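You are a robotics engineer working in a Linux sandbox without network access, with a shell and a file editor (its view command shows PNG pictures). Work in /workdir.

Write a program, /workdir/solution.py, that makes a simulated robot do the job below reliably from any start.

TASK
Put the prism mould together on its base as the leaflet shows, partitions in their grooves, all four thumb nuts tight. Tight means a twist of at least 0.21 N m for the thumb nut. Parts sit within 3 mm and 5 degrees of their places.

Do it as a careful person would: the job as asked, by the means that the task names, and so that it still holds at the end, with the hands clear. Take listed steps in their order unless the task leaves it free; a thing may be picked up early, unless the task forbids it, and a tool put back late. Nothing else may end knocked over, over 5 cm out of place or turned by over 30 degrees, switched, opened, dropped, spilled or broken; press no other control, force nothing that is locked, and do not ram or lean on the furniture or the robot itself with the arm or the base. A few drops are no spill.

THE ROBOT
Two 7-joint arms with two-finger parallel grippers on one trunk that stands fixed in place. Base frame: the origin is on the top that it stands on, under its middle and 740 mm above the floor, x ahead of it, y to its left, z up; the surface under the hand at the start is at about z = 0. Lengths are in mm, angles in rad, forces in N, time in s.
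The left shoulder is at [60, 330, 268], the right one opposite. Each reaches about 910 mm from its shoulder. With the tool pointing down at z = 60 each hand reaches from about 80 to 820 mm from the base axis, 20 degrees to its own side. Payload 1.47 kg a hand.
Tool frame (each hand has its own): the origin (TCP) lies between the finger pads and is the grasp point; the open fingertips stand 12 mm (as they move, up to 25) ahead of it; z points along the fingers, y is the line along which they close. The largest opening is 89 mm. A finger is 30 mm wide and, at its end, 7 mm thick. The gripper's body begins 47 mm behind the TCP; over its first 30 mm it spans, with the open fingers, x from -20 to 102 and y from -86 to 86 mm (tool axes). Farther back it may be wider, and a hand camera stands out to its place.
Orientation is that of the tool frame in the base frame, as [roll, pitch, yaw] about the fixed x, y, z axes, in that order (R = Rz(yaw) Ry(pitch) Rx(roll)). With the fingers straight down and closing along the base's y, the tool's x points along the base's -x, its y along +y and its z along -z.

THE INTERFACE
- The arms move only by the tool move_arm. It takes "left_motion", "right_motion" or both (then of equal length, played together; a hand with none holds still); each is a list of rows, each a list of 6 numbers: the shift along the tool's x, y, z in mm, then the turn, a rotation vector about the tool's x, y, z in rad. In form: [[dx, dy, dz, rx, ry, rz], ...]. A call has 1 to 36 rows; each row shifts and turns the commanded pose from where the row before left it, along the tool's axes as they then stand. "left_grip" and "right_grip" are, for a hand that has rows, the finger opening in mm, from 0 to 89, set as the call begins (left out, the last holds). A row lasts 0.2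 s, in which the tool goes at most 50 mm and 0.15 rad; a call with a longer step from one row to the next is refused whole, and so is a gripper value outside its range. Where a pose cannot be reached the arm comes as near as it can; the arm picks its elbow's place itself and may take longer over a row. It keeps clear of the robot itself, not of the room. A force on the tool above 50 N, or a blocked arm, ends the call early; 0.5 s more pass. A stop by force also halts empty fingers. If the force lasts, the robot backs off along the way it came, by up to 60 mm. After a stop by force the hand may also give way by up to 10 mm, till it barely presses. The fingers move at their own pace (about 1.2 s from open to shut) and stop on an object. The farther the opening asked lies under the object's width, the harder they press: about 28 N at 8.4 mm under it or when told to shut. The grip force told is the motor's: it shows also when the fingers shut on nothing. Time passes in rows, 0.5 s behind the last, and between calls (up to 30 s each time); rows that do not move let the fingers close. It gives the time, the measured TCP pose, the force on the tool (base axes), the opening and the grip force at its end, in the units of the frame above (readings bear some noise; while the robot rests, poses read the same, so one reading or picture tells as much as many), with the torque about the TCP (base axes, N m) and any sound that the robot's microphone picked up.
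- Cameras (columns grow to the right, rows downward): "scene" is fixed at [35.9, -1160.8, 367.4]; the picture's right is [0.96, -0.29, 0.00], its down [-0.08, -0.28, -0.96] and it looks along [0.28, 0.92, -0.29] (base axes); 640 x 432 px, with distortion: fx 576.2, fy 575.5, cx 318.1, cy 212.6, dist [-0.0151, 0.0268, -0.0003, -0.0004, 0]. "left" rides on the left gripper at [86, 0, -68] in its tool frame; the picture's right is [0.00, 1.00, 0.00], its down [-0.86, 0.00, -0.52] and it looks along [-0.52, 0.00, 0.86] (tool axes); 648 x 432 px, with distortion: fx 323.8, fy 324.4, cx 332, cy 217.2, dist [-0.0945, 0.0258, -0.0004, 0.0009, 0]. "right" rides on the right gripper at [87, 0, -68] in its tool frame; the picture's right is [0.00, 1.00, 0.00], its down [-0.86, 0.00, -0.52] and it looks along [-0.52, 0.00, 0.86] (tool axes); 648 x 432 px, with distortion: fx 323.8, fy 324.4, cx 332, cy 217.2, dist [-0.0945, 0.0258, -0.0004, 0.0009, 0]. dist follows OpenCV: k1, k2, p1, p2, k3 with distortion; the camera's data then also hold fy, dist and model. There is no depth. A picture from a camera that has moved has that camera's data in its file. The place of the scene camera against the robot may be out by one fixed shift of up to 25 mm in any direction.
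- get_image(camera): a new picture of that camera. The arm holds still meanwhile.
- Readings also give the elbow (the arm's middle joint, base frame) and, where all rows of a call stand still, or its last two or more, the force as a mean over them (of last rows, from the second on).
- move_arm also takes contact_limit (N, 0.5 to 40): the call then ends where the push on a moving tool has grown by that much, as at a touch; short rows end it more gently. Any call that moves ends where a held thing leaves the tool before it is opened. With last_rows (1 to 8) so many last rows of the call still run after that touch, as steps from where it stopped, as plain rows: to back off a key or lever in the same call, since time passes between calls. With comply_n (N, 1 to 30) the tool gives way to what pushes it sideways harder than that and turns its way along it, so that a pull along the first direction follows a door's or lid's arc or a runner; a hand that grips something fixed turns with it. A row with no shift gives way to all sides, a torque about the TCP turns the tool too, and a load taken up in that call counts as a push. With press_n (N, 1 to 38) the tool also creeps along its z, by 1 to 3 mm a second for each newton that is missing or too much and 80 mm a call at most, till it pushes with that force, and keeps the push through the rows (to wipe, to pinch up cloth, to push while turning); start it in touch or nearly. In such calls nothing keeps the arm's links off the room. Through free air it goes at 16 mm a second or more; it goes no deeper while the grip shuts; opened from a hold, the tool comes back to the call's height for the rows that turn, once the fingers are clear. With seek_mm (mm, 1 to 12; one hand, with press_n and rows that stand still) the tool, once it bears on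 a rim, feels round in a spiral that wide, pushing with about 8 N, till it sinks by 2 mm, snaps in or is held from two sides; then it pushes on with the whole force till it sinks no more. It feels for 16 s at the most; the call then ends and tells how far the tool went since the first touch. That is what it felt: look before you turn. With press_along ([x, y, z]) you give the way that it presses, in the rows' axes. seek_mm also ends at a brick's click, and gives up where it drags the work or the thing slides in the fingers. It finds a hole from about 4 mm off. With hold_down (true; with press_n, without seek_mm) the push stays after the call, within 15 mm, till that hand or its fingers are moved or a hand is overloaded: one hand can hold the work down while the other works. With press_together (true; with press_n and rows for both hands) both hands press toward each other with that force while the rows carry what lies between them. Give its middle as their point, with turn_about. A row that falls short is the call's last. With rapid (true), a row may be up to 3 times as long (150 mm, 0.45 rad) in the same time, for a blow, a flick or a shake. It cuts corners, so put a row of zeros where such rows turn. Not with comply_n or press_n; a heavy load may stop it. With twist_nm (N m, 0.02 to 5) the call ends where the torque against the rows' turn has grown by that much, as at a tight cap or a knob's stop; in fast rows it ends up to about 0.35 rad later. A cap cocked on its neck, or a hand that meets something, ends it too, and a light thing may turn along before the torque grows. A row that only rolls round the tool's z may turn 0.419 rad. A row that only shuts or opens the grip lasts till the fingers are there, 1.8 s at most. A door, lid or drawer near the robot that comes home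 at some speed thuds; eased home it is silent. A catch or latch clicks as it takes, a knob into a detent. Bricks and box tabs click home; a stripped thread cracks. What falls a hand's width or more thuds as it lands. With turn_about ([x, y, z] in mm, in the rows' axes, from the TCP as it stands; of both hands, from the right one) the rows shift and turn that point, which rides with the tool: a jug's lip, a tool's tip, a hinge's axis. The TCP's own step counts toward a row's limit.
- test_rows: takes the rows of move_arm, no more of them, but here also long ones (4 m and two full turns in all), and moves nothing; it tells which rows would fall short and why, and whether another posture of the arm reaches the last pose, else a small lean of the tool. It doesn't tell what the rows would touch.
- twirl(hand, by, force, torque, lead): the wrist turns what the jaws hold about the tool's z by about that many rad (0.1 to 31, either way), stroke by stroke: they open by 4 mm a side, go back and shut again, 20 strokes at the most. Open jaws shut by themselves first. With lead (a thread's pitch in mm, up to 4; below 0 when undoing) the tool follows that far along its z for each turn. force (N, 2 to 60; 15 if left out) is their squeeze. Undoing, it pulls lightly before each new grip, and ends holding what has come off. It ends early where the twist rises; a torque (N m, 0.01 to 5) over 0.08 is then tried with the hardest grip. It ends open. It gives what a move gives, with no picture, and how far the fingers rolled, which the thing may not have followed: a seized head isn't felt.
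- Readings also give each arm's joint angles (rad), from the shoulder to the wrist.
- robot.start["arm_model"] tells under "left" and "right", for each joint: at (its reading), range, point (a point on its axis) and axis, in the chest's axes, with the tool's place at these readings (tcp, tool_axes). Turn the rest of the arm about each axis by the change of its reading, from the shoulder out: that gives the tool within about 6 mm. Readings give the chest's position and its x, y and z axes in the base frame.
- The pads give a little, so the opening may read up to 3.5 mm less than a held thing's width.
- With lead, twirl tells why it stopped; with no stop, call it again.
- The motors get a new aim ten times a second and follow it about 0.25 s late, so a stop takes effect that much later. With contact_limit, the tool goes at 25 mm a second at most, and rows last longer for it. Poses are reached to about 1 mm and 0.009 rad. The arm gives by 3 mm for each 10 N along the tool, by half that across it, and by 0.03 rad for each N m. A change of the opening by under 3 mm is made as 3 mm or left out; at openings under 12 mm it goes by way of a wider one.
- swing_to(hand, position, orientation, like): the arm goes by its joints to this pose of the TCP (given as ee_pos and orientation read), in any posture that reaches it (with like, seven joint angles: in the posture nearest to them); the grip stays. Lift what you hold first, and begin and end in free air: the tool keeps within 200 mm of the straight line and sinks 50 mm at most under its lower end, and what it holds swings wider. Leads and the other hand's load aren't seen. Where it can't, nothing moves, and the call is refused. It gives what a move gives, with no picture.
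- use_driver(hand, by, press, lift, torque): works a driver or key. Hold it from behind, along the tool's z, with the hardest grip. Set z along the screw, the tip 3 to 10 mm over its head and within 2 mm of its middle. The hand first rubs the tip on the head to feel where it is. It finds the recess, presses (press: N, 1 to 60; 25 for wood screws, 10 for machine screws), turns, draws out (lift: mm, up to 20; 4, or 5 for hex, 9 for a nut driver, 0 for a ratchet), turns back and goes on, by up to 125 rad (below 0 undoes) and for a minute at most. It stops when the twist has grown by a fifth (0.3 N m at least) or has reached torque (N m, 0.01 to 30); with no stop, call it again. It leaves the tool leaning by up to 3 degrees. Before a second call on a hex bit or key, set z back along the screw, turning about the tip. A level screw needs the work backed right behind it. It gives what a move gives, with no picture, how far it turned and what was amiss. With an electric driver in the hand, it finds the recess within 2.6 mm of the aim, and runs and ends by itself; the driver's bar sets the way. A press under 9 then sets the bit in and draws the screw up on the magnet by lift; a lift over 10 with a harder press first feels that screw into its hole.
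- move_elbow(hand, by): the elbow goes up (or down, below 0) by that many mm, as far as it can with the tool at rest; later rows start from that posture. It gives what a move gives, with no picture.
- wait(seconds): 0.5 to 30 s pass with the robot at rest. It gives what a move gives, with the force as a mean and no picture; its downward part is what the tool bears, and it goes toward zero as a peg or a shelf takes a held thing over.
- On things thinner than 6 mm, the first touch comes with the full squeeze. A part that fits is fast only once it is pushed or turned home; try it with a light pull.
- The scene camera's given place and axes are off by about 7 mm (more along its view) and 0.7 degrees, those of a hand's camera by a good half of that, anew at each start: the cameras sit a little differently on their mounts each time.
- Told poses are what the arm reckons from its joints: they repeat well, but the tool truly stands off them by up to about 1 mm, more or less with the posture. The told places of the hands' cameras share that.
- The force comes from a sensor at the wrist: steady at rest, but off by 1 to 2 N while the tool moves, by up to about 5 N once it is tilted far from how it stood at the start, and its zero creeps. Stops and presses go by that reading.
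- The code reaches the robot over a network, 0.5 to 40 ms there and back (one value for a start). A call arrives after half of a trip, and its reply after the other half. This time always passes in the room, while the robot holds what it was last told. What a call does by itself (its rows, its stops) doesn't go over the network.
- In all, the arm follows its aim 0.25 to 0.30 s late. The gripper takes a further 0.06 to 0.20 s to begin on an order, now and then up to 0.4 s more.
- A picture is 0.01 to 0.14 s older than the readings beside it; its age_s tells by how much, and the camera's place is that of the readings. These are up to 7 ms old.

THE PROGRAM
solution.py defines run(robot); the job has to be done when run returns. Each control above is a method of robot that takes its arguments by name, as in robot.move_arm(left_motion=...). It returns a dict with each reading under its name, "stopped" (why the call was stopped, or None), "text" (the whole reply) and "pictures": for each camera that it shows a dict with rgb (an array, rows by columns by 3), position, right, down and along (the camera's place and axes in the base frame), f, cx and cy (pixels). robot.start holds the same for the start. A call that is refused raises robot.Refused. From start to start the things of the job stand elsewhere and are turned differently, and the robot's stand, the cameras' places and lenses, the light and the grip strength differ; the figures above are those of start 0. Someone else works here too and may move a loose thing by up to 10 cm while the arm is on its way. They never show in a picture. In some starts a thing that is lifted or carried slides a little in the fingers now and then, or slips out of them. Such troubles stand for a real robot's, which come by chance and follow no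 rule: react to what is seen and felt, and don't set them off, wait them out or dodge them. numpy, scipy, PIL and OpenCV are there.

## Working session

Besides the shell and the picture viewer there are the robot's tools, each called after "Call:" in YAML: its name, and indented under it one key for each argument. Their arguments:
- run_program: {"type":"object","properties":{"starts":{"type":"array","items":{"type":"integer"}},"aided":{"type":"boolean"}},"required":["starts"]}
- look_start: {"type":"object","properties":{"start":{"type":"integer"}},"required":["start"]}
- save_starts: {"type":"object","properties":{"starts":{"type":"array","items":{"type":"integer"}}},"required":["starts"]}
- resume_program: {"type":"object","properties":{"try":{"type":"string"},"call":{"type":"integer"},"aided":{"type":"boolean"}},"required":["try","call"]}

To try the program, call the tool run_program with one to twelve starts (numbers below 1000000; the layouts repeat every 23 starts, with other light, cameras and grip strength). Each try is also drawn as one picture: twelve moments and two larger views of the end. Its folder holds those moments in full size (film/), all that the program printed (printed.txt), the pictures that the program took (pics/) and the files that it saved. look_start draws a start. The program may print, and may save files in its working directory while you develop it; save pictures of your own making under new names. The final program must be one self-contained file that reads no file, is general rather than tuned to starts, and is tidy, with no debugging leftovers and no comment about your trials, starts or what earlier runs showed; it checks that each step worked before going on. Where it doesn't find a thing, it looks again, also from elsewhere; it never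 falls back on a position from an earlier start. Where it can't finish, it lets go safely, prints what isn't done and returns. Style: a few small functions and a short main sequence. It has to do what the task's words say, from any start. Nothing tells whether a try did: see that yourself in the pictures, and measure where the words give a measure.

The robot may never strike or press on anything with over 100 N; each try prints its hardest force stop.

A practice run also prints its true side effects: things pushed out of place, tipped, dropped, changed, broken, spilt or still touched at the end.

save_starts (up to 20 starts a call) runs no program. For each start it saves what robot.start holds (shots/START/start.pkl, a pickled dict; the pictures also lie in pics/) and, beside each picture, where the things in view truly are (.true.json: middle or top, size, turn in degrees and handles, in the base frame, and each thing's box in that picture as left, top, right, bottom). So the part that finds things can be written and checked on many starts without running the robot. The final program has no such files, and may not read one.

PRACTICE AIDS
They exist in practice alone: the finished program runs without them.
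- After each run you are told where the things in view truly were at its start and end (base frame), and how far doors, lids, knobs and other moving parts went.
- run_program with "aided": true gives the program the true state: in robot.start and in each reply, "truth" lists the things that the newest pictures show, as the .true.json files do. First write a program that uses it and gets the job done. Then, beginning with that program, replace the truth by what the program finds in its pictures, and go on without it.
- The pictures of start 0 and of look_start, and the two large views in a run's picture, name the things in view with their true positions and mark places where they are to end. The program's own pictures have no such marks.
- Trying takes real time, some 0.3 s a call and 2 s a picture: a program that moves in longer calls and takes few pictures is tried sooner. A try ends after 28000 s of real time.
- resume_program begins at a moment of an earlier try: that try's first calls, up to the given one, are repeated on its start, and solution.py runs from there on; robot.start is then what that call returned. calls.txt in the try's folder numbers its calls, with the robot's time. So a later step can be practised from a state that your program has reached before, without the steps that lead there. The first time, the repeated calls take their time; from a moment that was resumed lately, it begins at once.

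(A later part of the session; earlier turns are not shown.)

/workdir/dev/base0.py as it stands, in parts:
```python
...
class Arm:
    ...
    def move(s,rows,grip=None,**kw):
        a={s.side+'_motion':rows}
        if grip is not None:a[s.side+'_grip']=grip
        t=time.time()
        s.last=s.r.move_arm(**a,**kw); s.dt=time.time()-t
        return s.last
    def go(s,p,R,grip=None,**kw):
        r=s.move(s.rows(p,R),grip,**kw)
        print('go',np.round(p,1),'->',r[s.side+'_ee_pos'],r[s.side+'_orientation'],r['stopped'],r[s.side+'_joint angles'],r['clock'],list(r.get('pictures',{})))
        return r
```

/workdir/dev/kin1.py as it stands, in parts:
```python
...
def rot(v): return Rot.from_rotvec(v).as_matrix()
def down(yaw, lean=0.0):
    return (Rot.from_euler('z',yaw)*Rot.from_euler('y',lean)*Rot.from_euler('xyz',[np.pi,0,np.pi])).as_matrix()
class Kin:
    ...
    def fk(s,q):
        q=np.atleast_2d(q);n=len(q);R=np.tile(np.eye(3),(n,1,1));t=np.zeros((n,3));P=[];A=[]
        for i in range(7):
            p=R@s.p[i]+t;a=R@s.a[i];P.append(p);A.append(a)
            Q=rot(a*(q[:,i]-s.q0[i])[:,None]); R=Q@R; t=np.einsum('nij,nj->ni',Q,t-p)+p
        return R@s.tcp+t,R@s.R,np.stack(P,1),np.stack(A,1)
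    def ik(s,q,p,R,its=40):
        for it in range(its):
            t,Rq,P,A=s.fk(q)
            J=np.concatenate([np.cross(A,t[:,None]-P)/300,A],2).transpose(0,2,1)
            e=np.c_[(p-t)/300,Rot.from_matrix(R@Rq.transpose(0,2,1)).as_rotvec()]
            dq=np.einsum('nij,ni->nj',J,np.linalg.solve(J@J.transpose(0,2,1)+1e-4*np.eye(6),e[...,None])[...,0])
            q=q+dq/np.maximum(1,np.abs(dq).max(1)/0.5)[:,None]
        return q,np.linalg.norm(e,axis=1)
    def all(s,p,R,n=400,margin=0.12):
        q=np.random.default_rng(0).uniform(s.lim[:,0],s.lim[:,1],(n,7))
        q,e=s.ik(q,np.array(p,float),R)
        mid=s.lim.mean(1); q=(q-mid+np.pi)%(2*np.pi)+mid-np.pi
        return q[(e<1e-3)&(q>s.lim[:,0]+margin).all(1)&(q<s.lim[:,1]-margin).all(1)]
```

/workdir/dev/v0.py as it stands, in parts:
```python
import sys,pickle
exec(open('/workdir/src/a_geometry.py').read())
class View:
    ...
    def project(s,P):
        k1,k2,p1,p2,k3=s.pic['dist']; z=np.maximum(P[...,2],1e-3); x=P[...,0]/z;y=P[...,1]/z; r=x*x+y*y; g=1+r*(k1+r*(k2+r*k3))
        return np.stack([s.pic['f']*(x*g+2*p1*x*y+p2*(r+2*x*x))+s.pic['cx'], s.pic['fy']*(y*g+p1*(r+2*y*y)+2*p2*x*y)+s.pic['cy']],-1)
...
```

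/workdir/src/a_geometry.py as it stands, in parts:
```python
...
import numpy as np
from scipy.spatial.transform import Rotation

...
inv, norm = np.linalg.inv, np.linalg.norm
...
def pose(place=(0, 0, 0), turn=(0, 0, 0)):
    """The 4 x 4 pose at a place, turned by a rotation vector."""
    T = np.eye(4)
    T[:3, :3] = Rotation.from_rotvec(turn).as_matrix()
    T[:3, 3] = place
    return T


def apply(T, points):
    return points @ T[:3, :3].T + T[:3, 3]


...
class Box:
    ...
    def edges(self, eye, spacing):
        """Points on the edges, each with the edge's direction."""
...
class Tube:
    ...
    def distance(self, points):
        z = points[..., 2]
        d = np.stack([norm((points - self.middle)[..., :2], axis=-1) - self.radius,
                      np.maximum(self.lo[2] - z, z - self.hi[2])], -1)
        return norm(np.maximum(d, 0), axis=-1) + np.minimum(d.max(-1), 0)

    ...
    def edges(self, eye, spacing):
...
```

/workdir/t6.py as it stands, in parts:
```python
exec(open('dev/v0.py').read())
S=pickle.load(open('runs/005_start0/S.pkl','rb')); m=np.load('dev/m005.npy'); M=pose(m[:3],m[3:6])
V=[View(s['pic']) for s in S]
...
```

Call:
run_program:
  starts: [0]

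```text
start 0: the program ran to its end; ended at 77 s after 81 calls; force stops 0; side effects: none; picture: runs/007_start0/film.png
truly, at the start (base frame, mm): grooved end plate middle [171.0, -157.0, 20.0], turned -88.0 degrees; grooved end plate middle [244.0, -36.0, 20.0], turned 82.0 degrees; mould partition middle [380.0, 31.0, 20.0], turned -94.0 degrees; mould partition middle [425.0, -41.0, 20.0], turned -85.0 degrees; mould partition middle [373.0, -86.0, 20.0], turned -96.0 degrees; mould partition middle [383.0, -137.0, 20.0], turned -95.0 degrees; filling hopper middle [338.0, -582.0, 13.0], turned -88.0 degrees; spacer sleeve middle [469.0, -567.0, 13.0], turned -101.0 degrees; spacer sleeve middle [550.0, -549.0, 13.0], turned -77.0 degrees; spacer sleeve middle [499.0, -618.0, 13.0], turned -89.0 degrees; spacer sleeve middle [511.0, -559.0, 13.0], turned -96.0 degrees; thumb nut middle [86.0, -440.0, 8.0], turned -81.0 degrees; thumb nut middle [178.0, -566.0, 8.0], turned -58.0 degrees; thumb nut middle [182.0, -489.0, 8.0], turned -69.0 degrees; thumb nut middle [85.0, -597.0, 8.0], turned -112.0 degrees; leaflet middle [579.0, -300.0, 133.0], turned -90.0 degrees
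truly, at the end (base frame, mm): grooved end plate middle [171.0, -157.0, 20.0], turned -88.0 degrees; grooved end plate middle [244.0, -36.0, 20.0], turned 82.0 degrees; mould partition middle [380.0, 31.0, 20.0], turned -94.0 degrees; mould partition middle [425.0, -41.0, 20.0], turned -85.0 degrees; mould partition middle [373.0, -86.0, 20.0], turned -96.0 degrees; mould partition middle [383.0, -137.0, 20.0], turned -95.0 degrees; filling hopper middle [338.0, -582.0, 13.0], turned -88.0 degrees; spacer sleeve middle [469.0, -567.0, 13.0], turned -101.0 degrees; spacer sleeve middle [550.0, -549.0, 13.0], turned -77.0 degrees; spacer sleeve middle [499.0, -618.0, 13.0], turned -89.0 degrees; spacer sleeve middle [511.0, -559.0, 13.0], turned -96.0 degrees; thumb nut middle [86.0, -440.0, 8.0], turned -81.0 degrees; thumb nut middle [178.0, -566.0, 8.0], turned -58.0 degrees; thumb nut middle [182.0, -489.0, 8.0], turned -69.0 degrees; thumb nut middle [85.0, -597.0, 8.0], turned -112.0 degrees; tie bolt middle [360.0, 343.0, 98.0], turned -90.0 degrees
2.354, 0.131, 1.004, 2.461] [0.2, -0.1, -0.1] 39.2
[ 0.3  0.4 -0.5 -1.2  2.3  2.4] [-1.274, -0.236, 0.494, 2.353, 0.129, 1.004, 2.461] [0.0, 0.1, -0.2] 40.8
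[ 0.8  0.5 -0.7  0.9  1.9  2.4] [-1.272, -0.236, 0.492, 2.353, 0.129, 1.002, 2.463] [0.2, 0.0, -0.3] 42.5
[ 0.5  0.5  0.4 -1.   3.2  2.4] [-1.271, -0.236, 0.489, 2.351, 0.127, 1.005, 2.463] [-0.1, 0.1, 0.0] 44.1
return 6
[0.  1.2 0.3 0.9 1.9 2.4] [-1.265, -0.239, 0.487, 2.354, 0.129, 1.005, 2.463] [0.1, 0.2, -0.1] 46.8
[ 0.6  0.8 -0.9  1.1  2.8  2.4] [-1.258, -0.234, 0.48, 2.353, 0.126, 1.002, 2.466] [0.0, -0.1, 0.0] 49.4
[ 0.3  0.7 -0.6  0.9  1.9  2.4] [-1.257, -0.236, 0.478, 2.353, 0.126, 1.004, 2.466] [-0.1, 0.0, -0.2] 52.0
[ 0.5  0.6 -0.9 -1.2  2.3  2.4] [-1.251, -0.234, 0.473, 2.354, 0.124, 1.002, 2.468] [-0.1, 0.0, -0.2] 54.7
[ 0.8  0.3 -0.8 -1.2  2.3  2.4] [-1.246, -0.232, 0.468, 2.353, 0.12, 1.002, 2.47] [0.0, 0.0, -0.2] 57.4
[ 0.9  0.6  0.1 -1.2  2.3  2.4] [-1.241, -0.232, 0.464, 2.351, 0.119, 1.004, 2.47] [-0.2, -0.1, -0.2] 60.0
[ 1.7  0.9 -0.5 -1.2  2.3  2.4] [-1.237, -0.229, 0.463, 2.351, 0.119, 1.002, 2.473] [0.1, 0.0, -0.1] 62.6
down
[ 1.3  0.7 -0.8  1.1  2.8  2.4] [-1.237, -0.225, 0.463, 2.354, 0.117, 0.995, 2.475] [0.0, -0.2, -0.1] 63.8
[1.5 0.6 0.  0.9 1.9 2.4] [-1.237, -0.225, 0.463, 2.356, 0.117, 0.991, 2.475] [0.0, 0.0, -0.3] 64.9
[ 1.4  0.7 -0.4  0.9  1.9  2.4] [-1.237, -0.222, 0.463, 2.361, 0.115, 0.984, 2.475] [0.1, 0.1, -0.2] 66.0
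[ 1.3  0.6 -0.6  1.1  2.8  2.4] [-1.237, -0.218, 0.464, 2.365, 0.115, 0.977, 2.477] [0.3, 0.0, -0.2] 67.2
[ 1.3  0.8 -0.8  0.9  1.9  2.4] [-1.236, -0.215, 0.464, 2.368, 0.113, 0.97, 2.477] [0.0, 0.0, 0.2] 68.3
[ 1.3  0.8 -0.9  1.1  2.8  2.4] [-1.236, -0.211, 0.464, 2.374, 0.113, 0.963, 2.478] [0.1, 0.0, -0.3] 69.4
[ 1.2  1.  -1.1  1.1  2.8  2.4] [-1.236, -0.209, 0.464, 2.377, 0.112, 0.956, 2.478] [-0.1, 0.0, -0.2] 70.5
[1.2 0.9 0.1 0.9 1.9 2.4] [-1.236, -0.208, 0.466, 2.379, 0.112, 0.953, 2.48] [0.0, -0.1, -0.2] 71.6
contact limit
[ 1.5  0.6 -0.4  0.9  1.9  2.4] [-1.236, -0.199, 0.466, 2.384, 0.108, 0.939, 2.482] [0.1, -0.2, -0.1] 72.8
[ 1.4  0.7 -0.1  1.1  2.8  2.4] [-1.236, -0.192, 0.468, 2.391, 0.106, 0.929, 2.485] [0.0, -0.1, -0.1] 73.9
[ 1.4  0.5 -1.3  1.1  2.8  2.4] [-1.236, -0.185, 0.469, 2.398, 0.103, 0.913, 2.487] [-0.1, 0.2, -0.2] 75.0
[ 1.4  0.4 -0.5  1.1  2.8  2.4] [-1.234, -0.178, 0.469, 2.403, 0.099, 0.901, 2.489] [0.1, 0.0, -0.3] 76.1
[ 1.3  0.4 -0.2  0.9  1.9  2.4] [-1.234, -0.171, 0.469, 2.41, 0.098, 0.89, 2.492] [0.0, 0.1, -0.1] 77.3
```

```bash
cd /workdir; cut -c1-120 runs/007_start0/printed.txt | head -48
```

```text
go [350 250 350] -> [350.0, 250.2, 350.1] [3.142, 0.0, 3.142] None [0.279, -0.597, -0.007, 2.227, -0.003, 1.513, -2.868]
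[ 0.6  0.4 -0.3 -0.8  4.2  1.4] [-1.23, -0.234, 0.461, 2.346, 0.119, 1.012, 2.496] [-0.2, -0.1, -0.2] 5.0
axis 0
[ 0.4  0.1 -0.2  1.   1.8  1.4] [-1.23, -0.236, 0.459, 2.347, 0.12, 1.011, 2.494] [0.1, -0.1, -0.1] 5.8
[ 0.6  0.1 -0.2  1.   1.8  1.4] [-1.23, -0.236, 0.459, 2.347, 0.12, 1.012, 2.494] [-0.1, -0.1, -0.3] 6.5
[ 0.9  0.1 -0.2  1.   1.8  1.4] [-1.23, -0.236, 0.459, 2.347, 0.12, 1.012, 2.494] [-0.1, 0.0, -0.1] 7.2
[ 0.   0.1 -0.3  1.   1.8  1.4] [-1.23, -0.239, 0.457, 2.349, 0.12, 1.012, 2.492] [-0.1, -0.1, -0.2] 8.0
[ 0.2  0.2 -0.3  1.   1.8  1.4] [-1.23, -0.239, 0.457, 2.349, 0.12, 1.012, 2.492] [-0.1, -0.1, -0.4] 8.7
[ 0.5  0.2 -0.3  1.   1.8  1.4] [-1.23, -0.239, 0.457, 2.349, 0.12, 1.012, 2.492] [0.0, 0.1, -0.2] 9.4
[ 0.8  0.2 -0.3  1.   1.8  1.4] [-1.23, -0.239, 0.457, 2.349, 0.12, 1.012, 2.492] [0.1, -0.1, -0.1] 10.1
[ 1.   0.2 -0.3  1.   1.8  1.4] [-1.23, -0.239, 0.457, 2.349, 0.12, 1.012, 2.492] [-0.2, 0.0, -0.1] 10.8
[ 1.2  0.2 -0.3  1.   1.8  1.4] [-1.23, -0.239, 0.457, 2.349, 0.12, 1.012, 2.492] [0.0, -0.5, -0.3] 11.6
[ 0.6  0.7 -0.2  1.   1.8  1.4] [-1.23, -0.243, 0.456, 2.353, 0.122, 1.012, 2.491] [-0.1, 0.1, -0.1] 12.3
axis 1
[ 0.7  1.  -0.2  1.   1.8  1.4] [-1.23, -0.241, 0.456, 2.353, 0.122, 1.012, 2.491] [0.2, 0.2, -0.1] 13.0
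[ 0.4  0.  -0.3  1.   1.8  1.4] [-1.23, -0.239, 0.454, 2.351, 0.12, 1.012, 2.489] [0.1, 0.1, -0.3] 13.7
[ 0.5  0.4 -0.3  1.   1.8  1.4] [-1.23, -0.239, 0.454, 2.351, 0.12, 1.012, 2.489] [0.2, 0.1, -0.2] 14.5
[ 0.5  0.6 -0.3  1.   1.8  1.4] [-1.23, -0.239, 0.454, 2.351, 0.12, 1.012, 2.489] [0.2, 0.0, -0.2] 15.2
[ 0.5  0.9 -0.3  1.   1.8  1.4] [-1.23, -0.239, 0.454, 2.351, 0.12, 1.012, 2.489] [0.1, 0.2, -0.2] 15.9
[ 0.5  1.1 -0.3  1.   1.8  1.4] [-1.23, -0.239, 0.454, 2.351, 0.12, 1.012, 2.489] [0.3, 0.2, 0.0] 16.6
[ 0.1  0.2 -0.3  1.   1.8  1.4] [-1.232, -0.237, 0.454, 2.349, 0.12, 1.011, 2.487] [0.2, 0.1, -0.1] 17.4
[ 0.2  0.6 -0.3  1.   1.8  1.4] [-1.232, -0.237, 0.454, 2.349, 0.12, 1.011, 2.487] [0.1, 0.1, -0.1] 18.1
[ 0.2  0.9 -0.3  1.   1.8  1.4] [-1.232, -0.237, 0.454, 2.349, 0.12, 1.011, 2.487] [0.0, 0.2, 0.0] 18.8
[ 0.2  1.1 -0.3  1.   1.8  1.4] [-1.232, -0.237, 0.454, 2.349, 0.12, 1.011, 2.487] [0.0, 0.1, -0.1] 19.5
axis 2
[ 0.2  1.1 -0.1  1.   1.8  1.4] [-1.232, -0.237, 0.454, 2.349, 0.12, 1.011, 2.487] [0.0, 0.1, 0.0] 20.3
[0.2 1.1 0.2 1.  1.8 1.4] [-1.232, -0.237, 0.454, 2.349, 0.12, 1.011, 2.487] [0.1, 0.1, -0.2] 21.0
[0.2 1.1 0.4 1.  1.8 1.4] [-1.232, -0.237, 0.454, 2.349, 0.12, 1.011, 2.487] [0.0, 0.1, -0.1] 21.7
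[ 0.1  1.4 -0.2  1.   1.8  1.4] [-1.232, -0.236, 0.454, 2.353, 0.119, 1.007, 2.487] [0.0, 0.1, -0.1] 22.4
[0.1 1.4 0.2 1.  1.8 1.4] [-1.232, -0.237, 0.454, 2.353, 0.119, 1.009, 2.487] [0.0, 0.1, 0.0] 23.2
[0.1 1.4 0.4 1.  1.8 1.4] [-1.232, -0.237, 0.454, 2.353, 0.119, 1.009, 2.487] [-0.1, 0.2, -0.1] 23.9
[ 0.2  1.2 -0.4  1.   1.8  1.4] [-1.232, -0.236, 0.454, 2.354, 0.119, 1.005, 2.489] [0.1, 0.0, 0.0] 24.6
[ 0.1  1.3 -0.2  1.   1.8  1.4] [-1.232, -0.236, 0.454, 2.354, 0.119, 1.005, 2.489] [0.0, -0.1, -0.1] 25.3
[0.2 1.3 0.1 1.  1.8 1.4] [-1.232, -0.236, 0.454, 2.354, 0.119, 1.005, 2.489] [0.2, -0.1, -0.1] 26.1
[0.1 1.3 0.3 1.  1.8 1.4] [-1.232, -0.236, 0.454, 2.354, 0.119, 1.005, 2.489] [0.2, 0.0, 0.0] 26.8
yaw
[ 0.2  1.3  0.3  1.   1.8 -0.6] [-1.232, -0.236, 0.454, 2.354, 0.119, 1.005, 2.489] [0.0, -0.1, -0.2] 27.5
[ 0.2  1.3  0.3  1.   1.8 -2.6] [-1.232, -0.236, 0.454, 2.354, 0.119, 1.005, 2.489] [0.2, 0.0, 0.0] 28.2
[ 0.2  1.3  0.3  1.   1.8 -4.6] [-1.232, -0.236, 0.454, 2.354, 0.119, 1.005, 2.489] [0.0, 0.0, 0.0] 28.9
[ 0.   1.2 -0.8  1.   1.9  2.4] [-1.23, -0.234, 0.454, 2.356, 0.119, 1.002, 2.48] [0.0, -0.1, -0.1] 29.7
[ 0.   1.2 -0.7  1.   1.9  0.4] [-1.23, -0.234, 0.454, 2.356, 0.119, 1.002, 2.48] [0.1, 0.0, -0.2] 30.4
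[ 0.   1.2 -0.7  1.   1.9 -1.6] [-1.23, -0.234, 0.454, 2.356, 0.119, 1.002, 2.48] [-0.1, 0.1, -0.2] 31.1
[ 0.   1.2 -0.7  1.   1.9 -3.6] [-1.23, -0.234, 0.454, 2.356, 0.119, 1.002, 2.48] [-0.1, 0.0, -0.1] 31.9
[ 0.   1.2 -0.7  0.9  1.9  2.4] [-1.229, -0.234, 0.452, 2.356, 0.119, 1.002, 2.471] [0.1, 0.2, -0.2] 32.6
return 1
[ 0.1  0.9 -0.2  0.9  1.9  2.4] [-1.227, -0.234, 0.45, 2.354, 0.117, 1.004, 2.471] [0.0, 0.0, -0.2] 34.2
[ 0.3  0.6 -0.7  0.9  1.9  2.4] [-1.279, -0.237, 0.499, 2.353, 0.131, 1.004, 2.461] [0.0, -0.1, 0.1] 35.9
[ 0.2  0.9 -0.7  0.9  1.9  2.4] [-1.278, -0.239, 0.496, 2.354, 0.131, 1.004, 2.461] [0.0, 0.0, -0.1] 37.5
```

```bash
cd /workdir; cat dev/base0.py dev/kin1.py - > solution.py <<'E'
def run(robot):
    np.set_printoptions(suppress=True,linewidth=200,precision=2)
    a=Arm(robot,'right'); l=Arm(robot,'left'); k=Kin(robot.start,'right'); rng=np.random.default_rng(int(robot.start['right_ee_pos'][2])); out=[]
    l.go([350,250,350],down(0))
    def swing(q):
        p,R,_,_=k.fk(q); q0=a.last['right_joint angles']
        try:
            r=robot.swing_to(hand='right',position=[float(x) for x in p[0]],orientation=[float(x) for x in Rot.from_matrix(R[0]).as_euler('xyz')],like=[float(x) for x in q]); a.last=r
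            got=np.array(r['right_joint angles']); msg=r['stopped']
        except robot.Refused as e:
            got=None;msg=str(e)
        out.append((q0,q,got,msg,a.last['right_gripper_width'])); return got is not None
    for trial in range(22):
        az=-2.0; r=200; z=rng.choice([60,60,110,200]); 
        R=rot(np.r_[rng.normal(0,0.1,2),0])@down(rng.uniform(-np.pi,np.pi))
        P=lambda r:np.array([60+r*np.cos(az),-330+r*np.sin(az),z])
        q=k.all(P(r+20),R,200,0.15)
        if not len(q): continue
        q=q[(k.fk(q)[2][:,3,2]>480)&(np.abs(q[:,0])<2.6)]
        if not len(q): continue
        cur=np.array(a.last['right_joint angles']); o=np.argsort(np.abs(q-cur).sum(1))
        q=q[o[rng.integers(len(o)//2+1)]]
        a.move([[0]*6],grip=[89,36][trial%2])
        if not swing(q): print('start refused',q); out.pop(); continue
        for r in range(200,70,-12):
            qq,e=k.ik(np.array([a.last['right_joint angles']]),P(r),R,8); qq=qq[0]
            if e[0]>1e-3 or (qq<k.lim[:,0]+.05).any() or (qq>k.lim[:,1]-.05).any(): print('limit',r,z,qq); break
            if not swing(qq): print('refused',r,z,qq,a.last['right_gripper_width']); break
    pickle.dump(out,open('sw.pkl','wb'))
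E
```

```text
(no output)
```

Call:
run_program:
  starts: [0,3]

```text
start 0: the program ran to its end; ended at 210 s after 146 calls; force stops 0; side effects: none; picture: runs/008_start0/film.png
truly, at the start (base frame, mm): grooved end plate middle [171.0, -157.0, 20.0], turned -88.0 degrees; grooved end plate middle [244.0, -36.0, 20.0], turned 82.0 degrees; mould partition middle [380.0, 31.0, 20.0], turned -94.0 degrees; mould partition middle [425.0, -41.0, 20.0], turned -85.0 degrees; mould partition middle [373.0, -86.0, 20.0], turned -96.0 degrees; mould partition middle [383.0, -137.0, 20.0], turned -95.0 degrees; filling hopper middle [338.0, -582.0, 13.0], turned -88.0 degrees; spacer sleeve middle [469.0, -567.0, 13.0], turned -101.0 degrees; spacer sleeve middle [550.0, -549.0, 13.0], turned -77.0 degrees; spacer sleeve middle [499.0, -618.0, 13.0], turned -89.0 degrees; spacer sleeve middle [511.0, -559.0, 13.0], turned -96.0 degrees; thumb nut middle [86.0, -440.0, 8.0], turned -81.0 degrees; thumb nut middle [178.0, -566.0, 8.0], turned -58.0 degrees; thumb nut middle [182.0, -489.0, 8.0], turned -69.0 degrees; thumb nut middle [85.0, -597.0, 8.0], turned -112.0 degrees; leaflet middle [579.0, -300.0, 133.0], turned -90.0 degrees
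truly, at the end (base frame, mm): grooved end plate middle [171.0, -157.0, 20.0], turned -88.0 degrees; grooved end plate middle [244.0, -36.0, 20.0], turned 82.0 degrees; mould partition middle [380.0, 31.0, 20.0], turned -94.0 degrees; mould partition middle [425.0, -41.0, 20.0], turned -85.0 degrees; mould partition middle [373.0, -86.0, 20.0], turned -96.0 degrees; mould partition middle [383.0, -137.0, 20.0], turned -95.0 degrees; filling hopper middle [338.0, -582.0, 13.0], turned -88.0 degrees; spacer sleeve middle [469.0, -567.0, 13.0], turned -101.0 degrees; spacer sleeve middle [550.0, -549.0, 13.0], turned -77.0 degrees; spacer sleeve middle [499.0, -618.0, 13.0], turned -89.0 degrees; spacer sleeve middle [511.0, -559.0, 13.0], turned -96.0 degrees; thumb nut middle [86.0, -440.0, 8.0], turned -81.0 degrees; thumb nut middle [178.0, -566.0, 8.0], turned -58.0 degrees; thumb nut middle [182.0, -489.0, 8.0], turned -69.0 degrees; thumb nut middle [152.0, -586.0, 8.0], turned -172.0 degrees; tie bolt middle [360.0, 343.0, 98.0], turned -90.0 degrees
go [350 250 350] -> [349.7, 250.3, 350.1] [-3.14, 0.0, 3.142] None [0.279, -0.599, -0.007, 2.229, -0.003, 1.511, -2.869] 2.1 []
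refused 116 60 [-0.25  0.92 -2.23  3.11 -2.23 -0.91  2.07] 89.0
limit 164 60 [ 0.2   0.95 -2.35  3.14 -2.17 -0.65 -2.35]
refused 140 60 [-0.21  0.66 -2.21  2.99 -2.32 -0.76 -0.64] 89.0
limit 164 60 [ 0.18  0.63 -2.71  3.12 -2.31 -0.54 -2.93]
refused 152 60 [-0.88 -0.46 -0.6   3.    2.43 -0.6   2.75] 89.0
limit 164 110 [-1.73 -1.13 -0.43  3.12 -0.36  1.21 -1.89]
refused 152 200 [-1.51 -1.3  -0.28  2.92 -0.32  1.58 -0.24] 88.3
refused 128 60 [-0.39  0.56 -2.03  2.91 -2.42 -0.79 -0.47] 35.5
limit 164 60 [-1.85 -0.73 -0.12  3.15 -0.19  0.89  2.18]
limit 152 110 [ 0.2   0.44 -2.7   2.84 -2.67 -0.82 -3.01]
refused 128 60 [-0.12  0.85 -2.31  3.1  -2.26 -0.81  2.09] 89.0
refused 116 110 [-0.06  1.06 -2.47  3.04 -2.47 -1.06  2.17] 36.5
refused 116 200 [ 0.07  0.93 -2.6   2.75 -2.75 -1.27 -0.07] 89.0
limit 200 60 [ 0.07  0.1  -1.86  2.66  3.03 -0.54  1.4 ]
limit 176 110 [-1.8  -1.04 -0.33  3.11 -0.27  1.12 -1.57]
refused 140 200 [-0.14  1.22 -2.63  2.83 -2.56 -1.33  1.93] 36.5
limit 200 60 [-1.03 -0.1  -1.14  2.67 -3.06 -0.53 -1.82]
refused 128 200 [-0.92 -0.95 -0.51  2.76  2.71 -1.25 -1.66] 35.8
start refused [ 2.6   0.53  1.87  2.73  2.37 -0.62 -0.89]
refused 140 60 [-0.1   0.73 -2.15  2.97 -2.34 -0.75 -1.68] 35.2
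refused 140 60 [-0.16  0.56 -2.48  3.06 -2.34 -0.69 -0.65] 89.0
refused 164 200 [-1.05 -0.72 -0.63  2.62  2.77 -1.14  0.3 ] 35.5

start 3: the program ran to its end; ended at 211 s after 157 calls; force stops 0; side effects: none; picture: runs/008_start3/film.png
truly, at the start (base frame, mm): grooved end plate middle [137.0, -144.0, 20.0], turned -73.0 degrees; grooved end plate middle [218.0, -70.0, 20.0], turned 89.0 degrees; mould partition middle [341.0, -33.0, 20.0], turned -91.0 degrees; mould partition middle [413.0, -82.0, 20.0], turned -82.0 degrees; mould partition middle [331.0, -146.0, 20.0], turned -97.0 degrees; mould partition middle [361.0, -201.0, 20.0], turned -77.0 degrees; filling hopper middle [329.0, -618.0, 13.0], turned -94.0 degrees; spacer sleeve middle [465.0, -590.0, 13.0], turned -78.0 degrees; spacer sleeve middle [600.0, -605.0, 13.0], turned -116.0 degrees; spacer sleeve middle [570.0, -680.0, 13.0], turned -111.0 degrees; spacer sleeve middle [530.0, -656.0, 13.0], turned -75.0 degrees; thumb nut middle [174.0, -535.0, 8.0], turned -82.0 degrees; thumb nut middle [103.0, -533.0, 8.0], turned -73.0 degrees; thumb nut middle [89.0, -639.0, 8.0], turned -83.0 degrees; thumb nut middle [145.0, -749.0, 8.0], turned -89.0 degrees; tie bolt middle [480.0, 293.0, 98.0], turned -90.0 degrees
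truly, at the end (base frame, mm): grooved end plate middle [137.0, -144.0, 20.0], turned -73.0 degrees; grooved end plate middle [218.0, -70.0, 20.0], turned 89.0 degrees; mould partition middle [341.0, -33.0, 20.0], turned -91.0 degrees; mould partition middle [413.0, -82.0, 20.0], turned -82.0 degrees; mould partition middle [331.0, -146.0, 20.0], turned -97.0 degrees; mould partition middle [361.0, -201.0, 20.0], turned -77.0 degrees; filling hopper middle [329.0, -618.0, 13.0], turned -94.0 degrees; spacer sleeve middle [465.0, -590.0, 13.0], turned -78.0 degrees; spacer sleeve middle [600.0, -605.0, 13.0], turned -116.0 degrees; spacer sleeve middle [570.0, -680.0, 13.0], turned -111.0 degrees; spacer sleeve middle [530.0, -656.0, 13.0], turned -75.0 degrees; thumb nut middle [174.0, -535.0, 8.0], turned -82.0 degrees; thumb nut middle [103.0, -533.0, 8.0], turned -73.0 degrees; thumb nut middle [89.0, -639.0, 8.0], turned -83.0 degrees; thumb nut middle [145.0, -749.0, 8.0], turned -89.0 degrees; tie bolt middle [360.0, 293.0, 98.0], turned -90.0 degrees
go [350 250 350] -> [351.2, 248.9, 349.4] [-3.142, 0.0, -3.138] None [0.368, -0.595, -0.068, 2.225, -0.038, 1.51, -2.824] 2.7 []
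refused 164 110 [-1.04 -0.48 -0.69  2.78  2.71 -0.8   1.06] 88.7
refused 116 200 [-1.92 -1.53 -0.09  2.99 -0.06  1.69  1.01] 36.0
refused 176 60 [-0.72 -0.7  -0.89  3.02  2.15 -0.7   1.47] 88.7
refused 116 60 [ 0.    0.66 -2.35  3.03 -2.46 -0.71 -2.25] 36.4
refused 140 110 [-0.11  0.78 -2.38  2.92 -2.48 -0.96 -2.48] 88.7
refused 128 60 [-0.17  0.88 -2.18  3.06 -2.24 -0.86  0.55] 35.7
refused 176 200 [-0.74 -0.82 -0.75  2.62  2.6  -1.23  0.74] 88.7
refused 116 60 [-0.88 -0.49 -0.94  2.92  2.63 -0.67  2.32] 35.7
refused 140 110 [-2.46 -0.29 -0.14  2.82 -2.82 -0.8   0.64] 88.7
refused 164 60 [-0.3   0.51 -1.97  2.82 -2.45 -0.71 -0.67] 36.0
refused 128 60 [-0.35  0.64 -2.32  3.06 -2.29 -0.79 -2.38] 88.7
refused 164 60 [-2.32 -0.35 -0.06  2.95 -2.81 -0.43 -0.1 ] 35.7
limit 188 60 [-2.17 -0.66  0.2   3.12  0.23  0.79 -2.38]
refused 152 60 [-0.91 -0.87 -0.86  3.08  2.23 -0.72 -1.26] 36.0
refused 140 60 [-0.3   0.78 -2.22  3.06 -2.19 -0.84  0.6 ] 88.7
refused 164 60 [-0.35  0.76 -2.1   2.99 -2.13 -0.84 -1.67] 35.7
refused 104 60 [-0.41 -0.77 -0.98  3.06  2.3  -0.9  -1.73] 88.7
limit 200 60 [ 0.17  0.1  -2.01  2.67  3.08 -0.53  1.91]
refused 140 60 [-0.78 -0.77 -0.77  3.09  2.26 -0.74  0.18] 88.7
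limit 200 60 [-0.89 -0.07 -1.19  2.65 -3.12 -0.55 -1.76]
limit 128 60 [-0.39  0.85 -2.3   3.14 -2.17 -0.91  0.64]
refused 128 60 [ 0.08  0.91 -2.09  3.01 -2.33 -0.79 -0.3 ] 36.4
```

```bash
cd /workdir; cat > t7.py <<'E'
import sys;sys.path.insert(0,'dev')
from kin1 import *
from scipy.optimize import minimize
np.set_printoptions(suppress=True,linewidth=200,precision=1)
st=pickle.load(open('shots/0/start.pkl','rb')); k=Kin(st,'right')
D=[]
for f in ['runs/008_start0','runs/008_start3']:
    for q0,q,got,msg,w in pickle.load(open(f+'/sw.pkl','rb')):
        if got is not None:
            D.append((got,1,w))
        elif np.abs(q-q0).max()<0.6: D.append((q,0,w))
for q0,q,got,msg in pickle.load(open('runs/006_start0/sw.pkl','rb')):
    if got is not None: D.append((got,1,89))
Q=np.array([d[0] for d in D]);y=np.array([d[1] for d in D]);W=np.array([d[2] for d in D]);print(len(y),(y==0).sum())
t,R,P,A=k.fk(Q); ap=np.minimum
def tool(p): return t+np.einsum('nij,nj->ni',R,np.broadcast_to(p,(len(t),3)))
def segd(p,a,b):
    d=b-a; s=np.clip(((p-a)*d).sum(1)/(d*d).sum(1),0,1); return np.linalg.norm(p-a-s[:,None]*d,axis=1)
S=P[:,1];F=S*[1,1,0]
def clear(x,detail=False):
    rc,o1,r1,o2,r2,rw,ow,rj,rb,rf,rcam,rbox=x
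    base=[(F,S*[1,1,0.55],rc),(S*[1,1,.55],S+A[:,1]*o1,r1),(S+A[:,1]*o2,S+A[:,2]*150+A[:,1]*o2*.5,r2),(S+A[:,1]*o1,S+A[:,1]*o2,r1)]
    c=[(tool([0,0,-z]),rw) for z in(250,210,170)]+[(P[:,5],rw),(P[:,5]+A[:,5]*ow,rj),(P[:,5]+A[:,5]*ow-A[:,4]*70,rj)]+[(tool([0,s*15,-z]),rb) for s in(-1,1) for z in(125,85)]
    c+=[(tool(np.c_[0*W,s*(W/2+a),0*W+z]),rf) for s in(-1,1) for a,z in((0,5),(20,-45))]+[(tool([92,0,-75]),rcam),(tool([-45,0,-115]),rbox)]
    M=np.array([[segd(p,a,b)-r-q for p,q in c] for a,b,r in base])
    if detail: return M
    return M.min((0,1))
x0=np.array([55,-50,50,60,50,45,50,35,42,18,25,20.]);sg=np.array([8,25,8,25,8,8,40,8,8,6,6,10.])
for s1 in(1,-1):
  for s2 in(1,-1):
    xx=x0*[1,s1,1,s1,1,1,s2,1,1,1,1,1]
    f=lambda x:np.logaddexp(0,-(2*y-1)*clear(x)/2.5).sum()+0.5*(((x-xx)/sg)**2).sum()
    r=minimize(f,xx,method='Powell'); c=clear(r.x); print(s1,s2,round(r.fun,1),r.x,'wrong',((c>0)!=y).sum(),'refused max',np.sort(c[y==0])[-6:],'ok min',np.sort(c[y==1])[:5])
E
python3 t7.py
```

```text
276 31
1 1 34.8 [ 61.  -11.2  58.3  57.4  50.   49.1  49.7  35.   53.3  23.8  24.4  15.2] wrong 7 refused max [-1.2 -0.6  3.5  4.   4.1 32.8] ok min [-2.  -1.1 -0.8  0.3  0.6]
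1 -1 34.8 [ 61.  -11.2  58.3  57.4  50.   49.1 -50.   35.   53.3  23.8  24.4  15.2] wrong 7 refused max [-1.2 -0.6  3.5  4.   4.1 32.8] ok min [-2.  -1.1 -0.8  0.3  0.6]
-1 1 36.4 [ 63.5  50.   50.  -13.5  57.4  47.4  45.6  34.7  52.4  22.3  22.   19.2] wrong 6 refused max [-1.5 -1.5 -0.6  4.5 10.6 34. ] ok min [-2.  -1.6 -0.7  1.3  1.5]
-1 -1 36.4 [ 63.5  50.   50.  -13.5  57.5  47.4 -50.   35.   52.3  22.2  22.   19.2] wrong 6 refused max [-1.5 -1.5 -0.6  4.5 10.6 33.9] ok min [-2.  -1.6 -0.7  1.3  1.5]
```

```bash
cd /workdir; python3 - <<'E'
s=open('src/a_geometry.py').read()
s=s.replace('''        z = points[..., 2]
        d = np.stack([norm((points - self.middle)[..., :2], axis=-1) - self.radius,
                      np.maximum(self.lo[2] - z, z - self.hi[2])], -1)
''','''        r, z = norm((points - self.middle)[..., :2], axis=-1), points[..., 2]
        d = np.stack([np.maximum(r - self.radius, self.bore - r), np.maximum(self.lo[2] - z, z - self.hi[2])], -1)
''')
s=s.replace("from scipy.spatial.transform import Rotation","from scipy.sparse.csgraph import shortest_path\nfrom scipy.spatial.transform import Rotation")
open('src/a_geometry.py','w').write(s)
E
cat > t8.py <<'E'
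exec(open('dev/v0.py').read())
S=pickle.load(open('runs/005_start0/S.pkl','rb')); m=np.load('dev/m005.npy'); M=pose(m[:3],m[3:6])
def gripper(w):
    tip=-30+np.sqrt(55**2-(w/2-9)**2); h=w/2
    out=[]
    for s in(-1,1):
        out+=[Box((-15,15),(s*h,s*(h+7)),(tip-16,tip)),Box((-15,15),(s*h,s*(h+13)),(tip-50,tip-14)),Box((-15,15),(s*(h+3),s*(h+26)),(tip-62,tip-42)),Box((-18,18),(s*(h+5),s*(h+42)),(tip-90,tip-57))]
    return out
ims=[]
for i in(0,2,3,5):
    s=S[i];v=View(s['pic']);r=s['read'];T=np.eye(4);T[:3,:3]=Rotation.from_euler('xyz',r['right_orientation']).as_matrix();T[:3,3]=r['right_ee_pos']
    print((inv(T)@v.told)[:3].round(3).tolist())
    A=inv(v.told@M)@T; im=cv2.resize((255*(v.rgb[...,::-1]/255.)**.55).astype(np.uint8),None,fx=2,fy=2,interpolation=cv2.INTER_CUBIC)
    for k,b in enumerate(gripper(r['right_gripper_width'])):
        p=np.vstack(list(b.edges(0,.7)))[:,:3]; uv=(v.project(apply(A,p))*2+.5).round().astype(int); ok=(uv>0).all(1)&(uv[:,0]<1296)&(uv[:,1]<864); im[uv[ok,1],uv[ok,0]]=[(0,255,0),(0,0,255),(255,0,0),(0,255,255)][k%4]
    ims.append(im[480:,200:1150] if i else im[480:,100:1050])
cv2.imwrite('v/a.png',np.vstack([np.hstack(ims[:2]),np.hstack(ims[2:])]))
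E
python3 t8.py
```

```text
[[-0.002, -0.856, -0.517, 86.907], [1.0, -0.002, -0.0, -1.291], [-0.001, -0.517, 0.856, -67.475]]
[[-0.002, -0.855, -0.518, 86.974], [1.0, -0.001, -0.001, -1.224], [0.0, -0.518, 0.855, -67.389]]
[[-0.002, -0.856, -0.517, 86.907], [1.0, -0.002, -0.0, -1.291], [-0.001, -0.517, 0.856, -67.475]]
[[-0.002, -0.856, -0.517, 86.907], [1.0, -0.001, -0.001, -1.224], [0.0, -0.517, 0.856, -67.476]]
```

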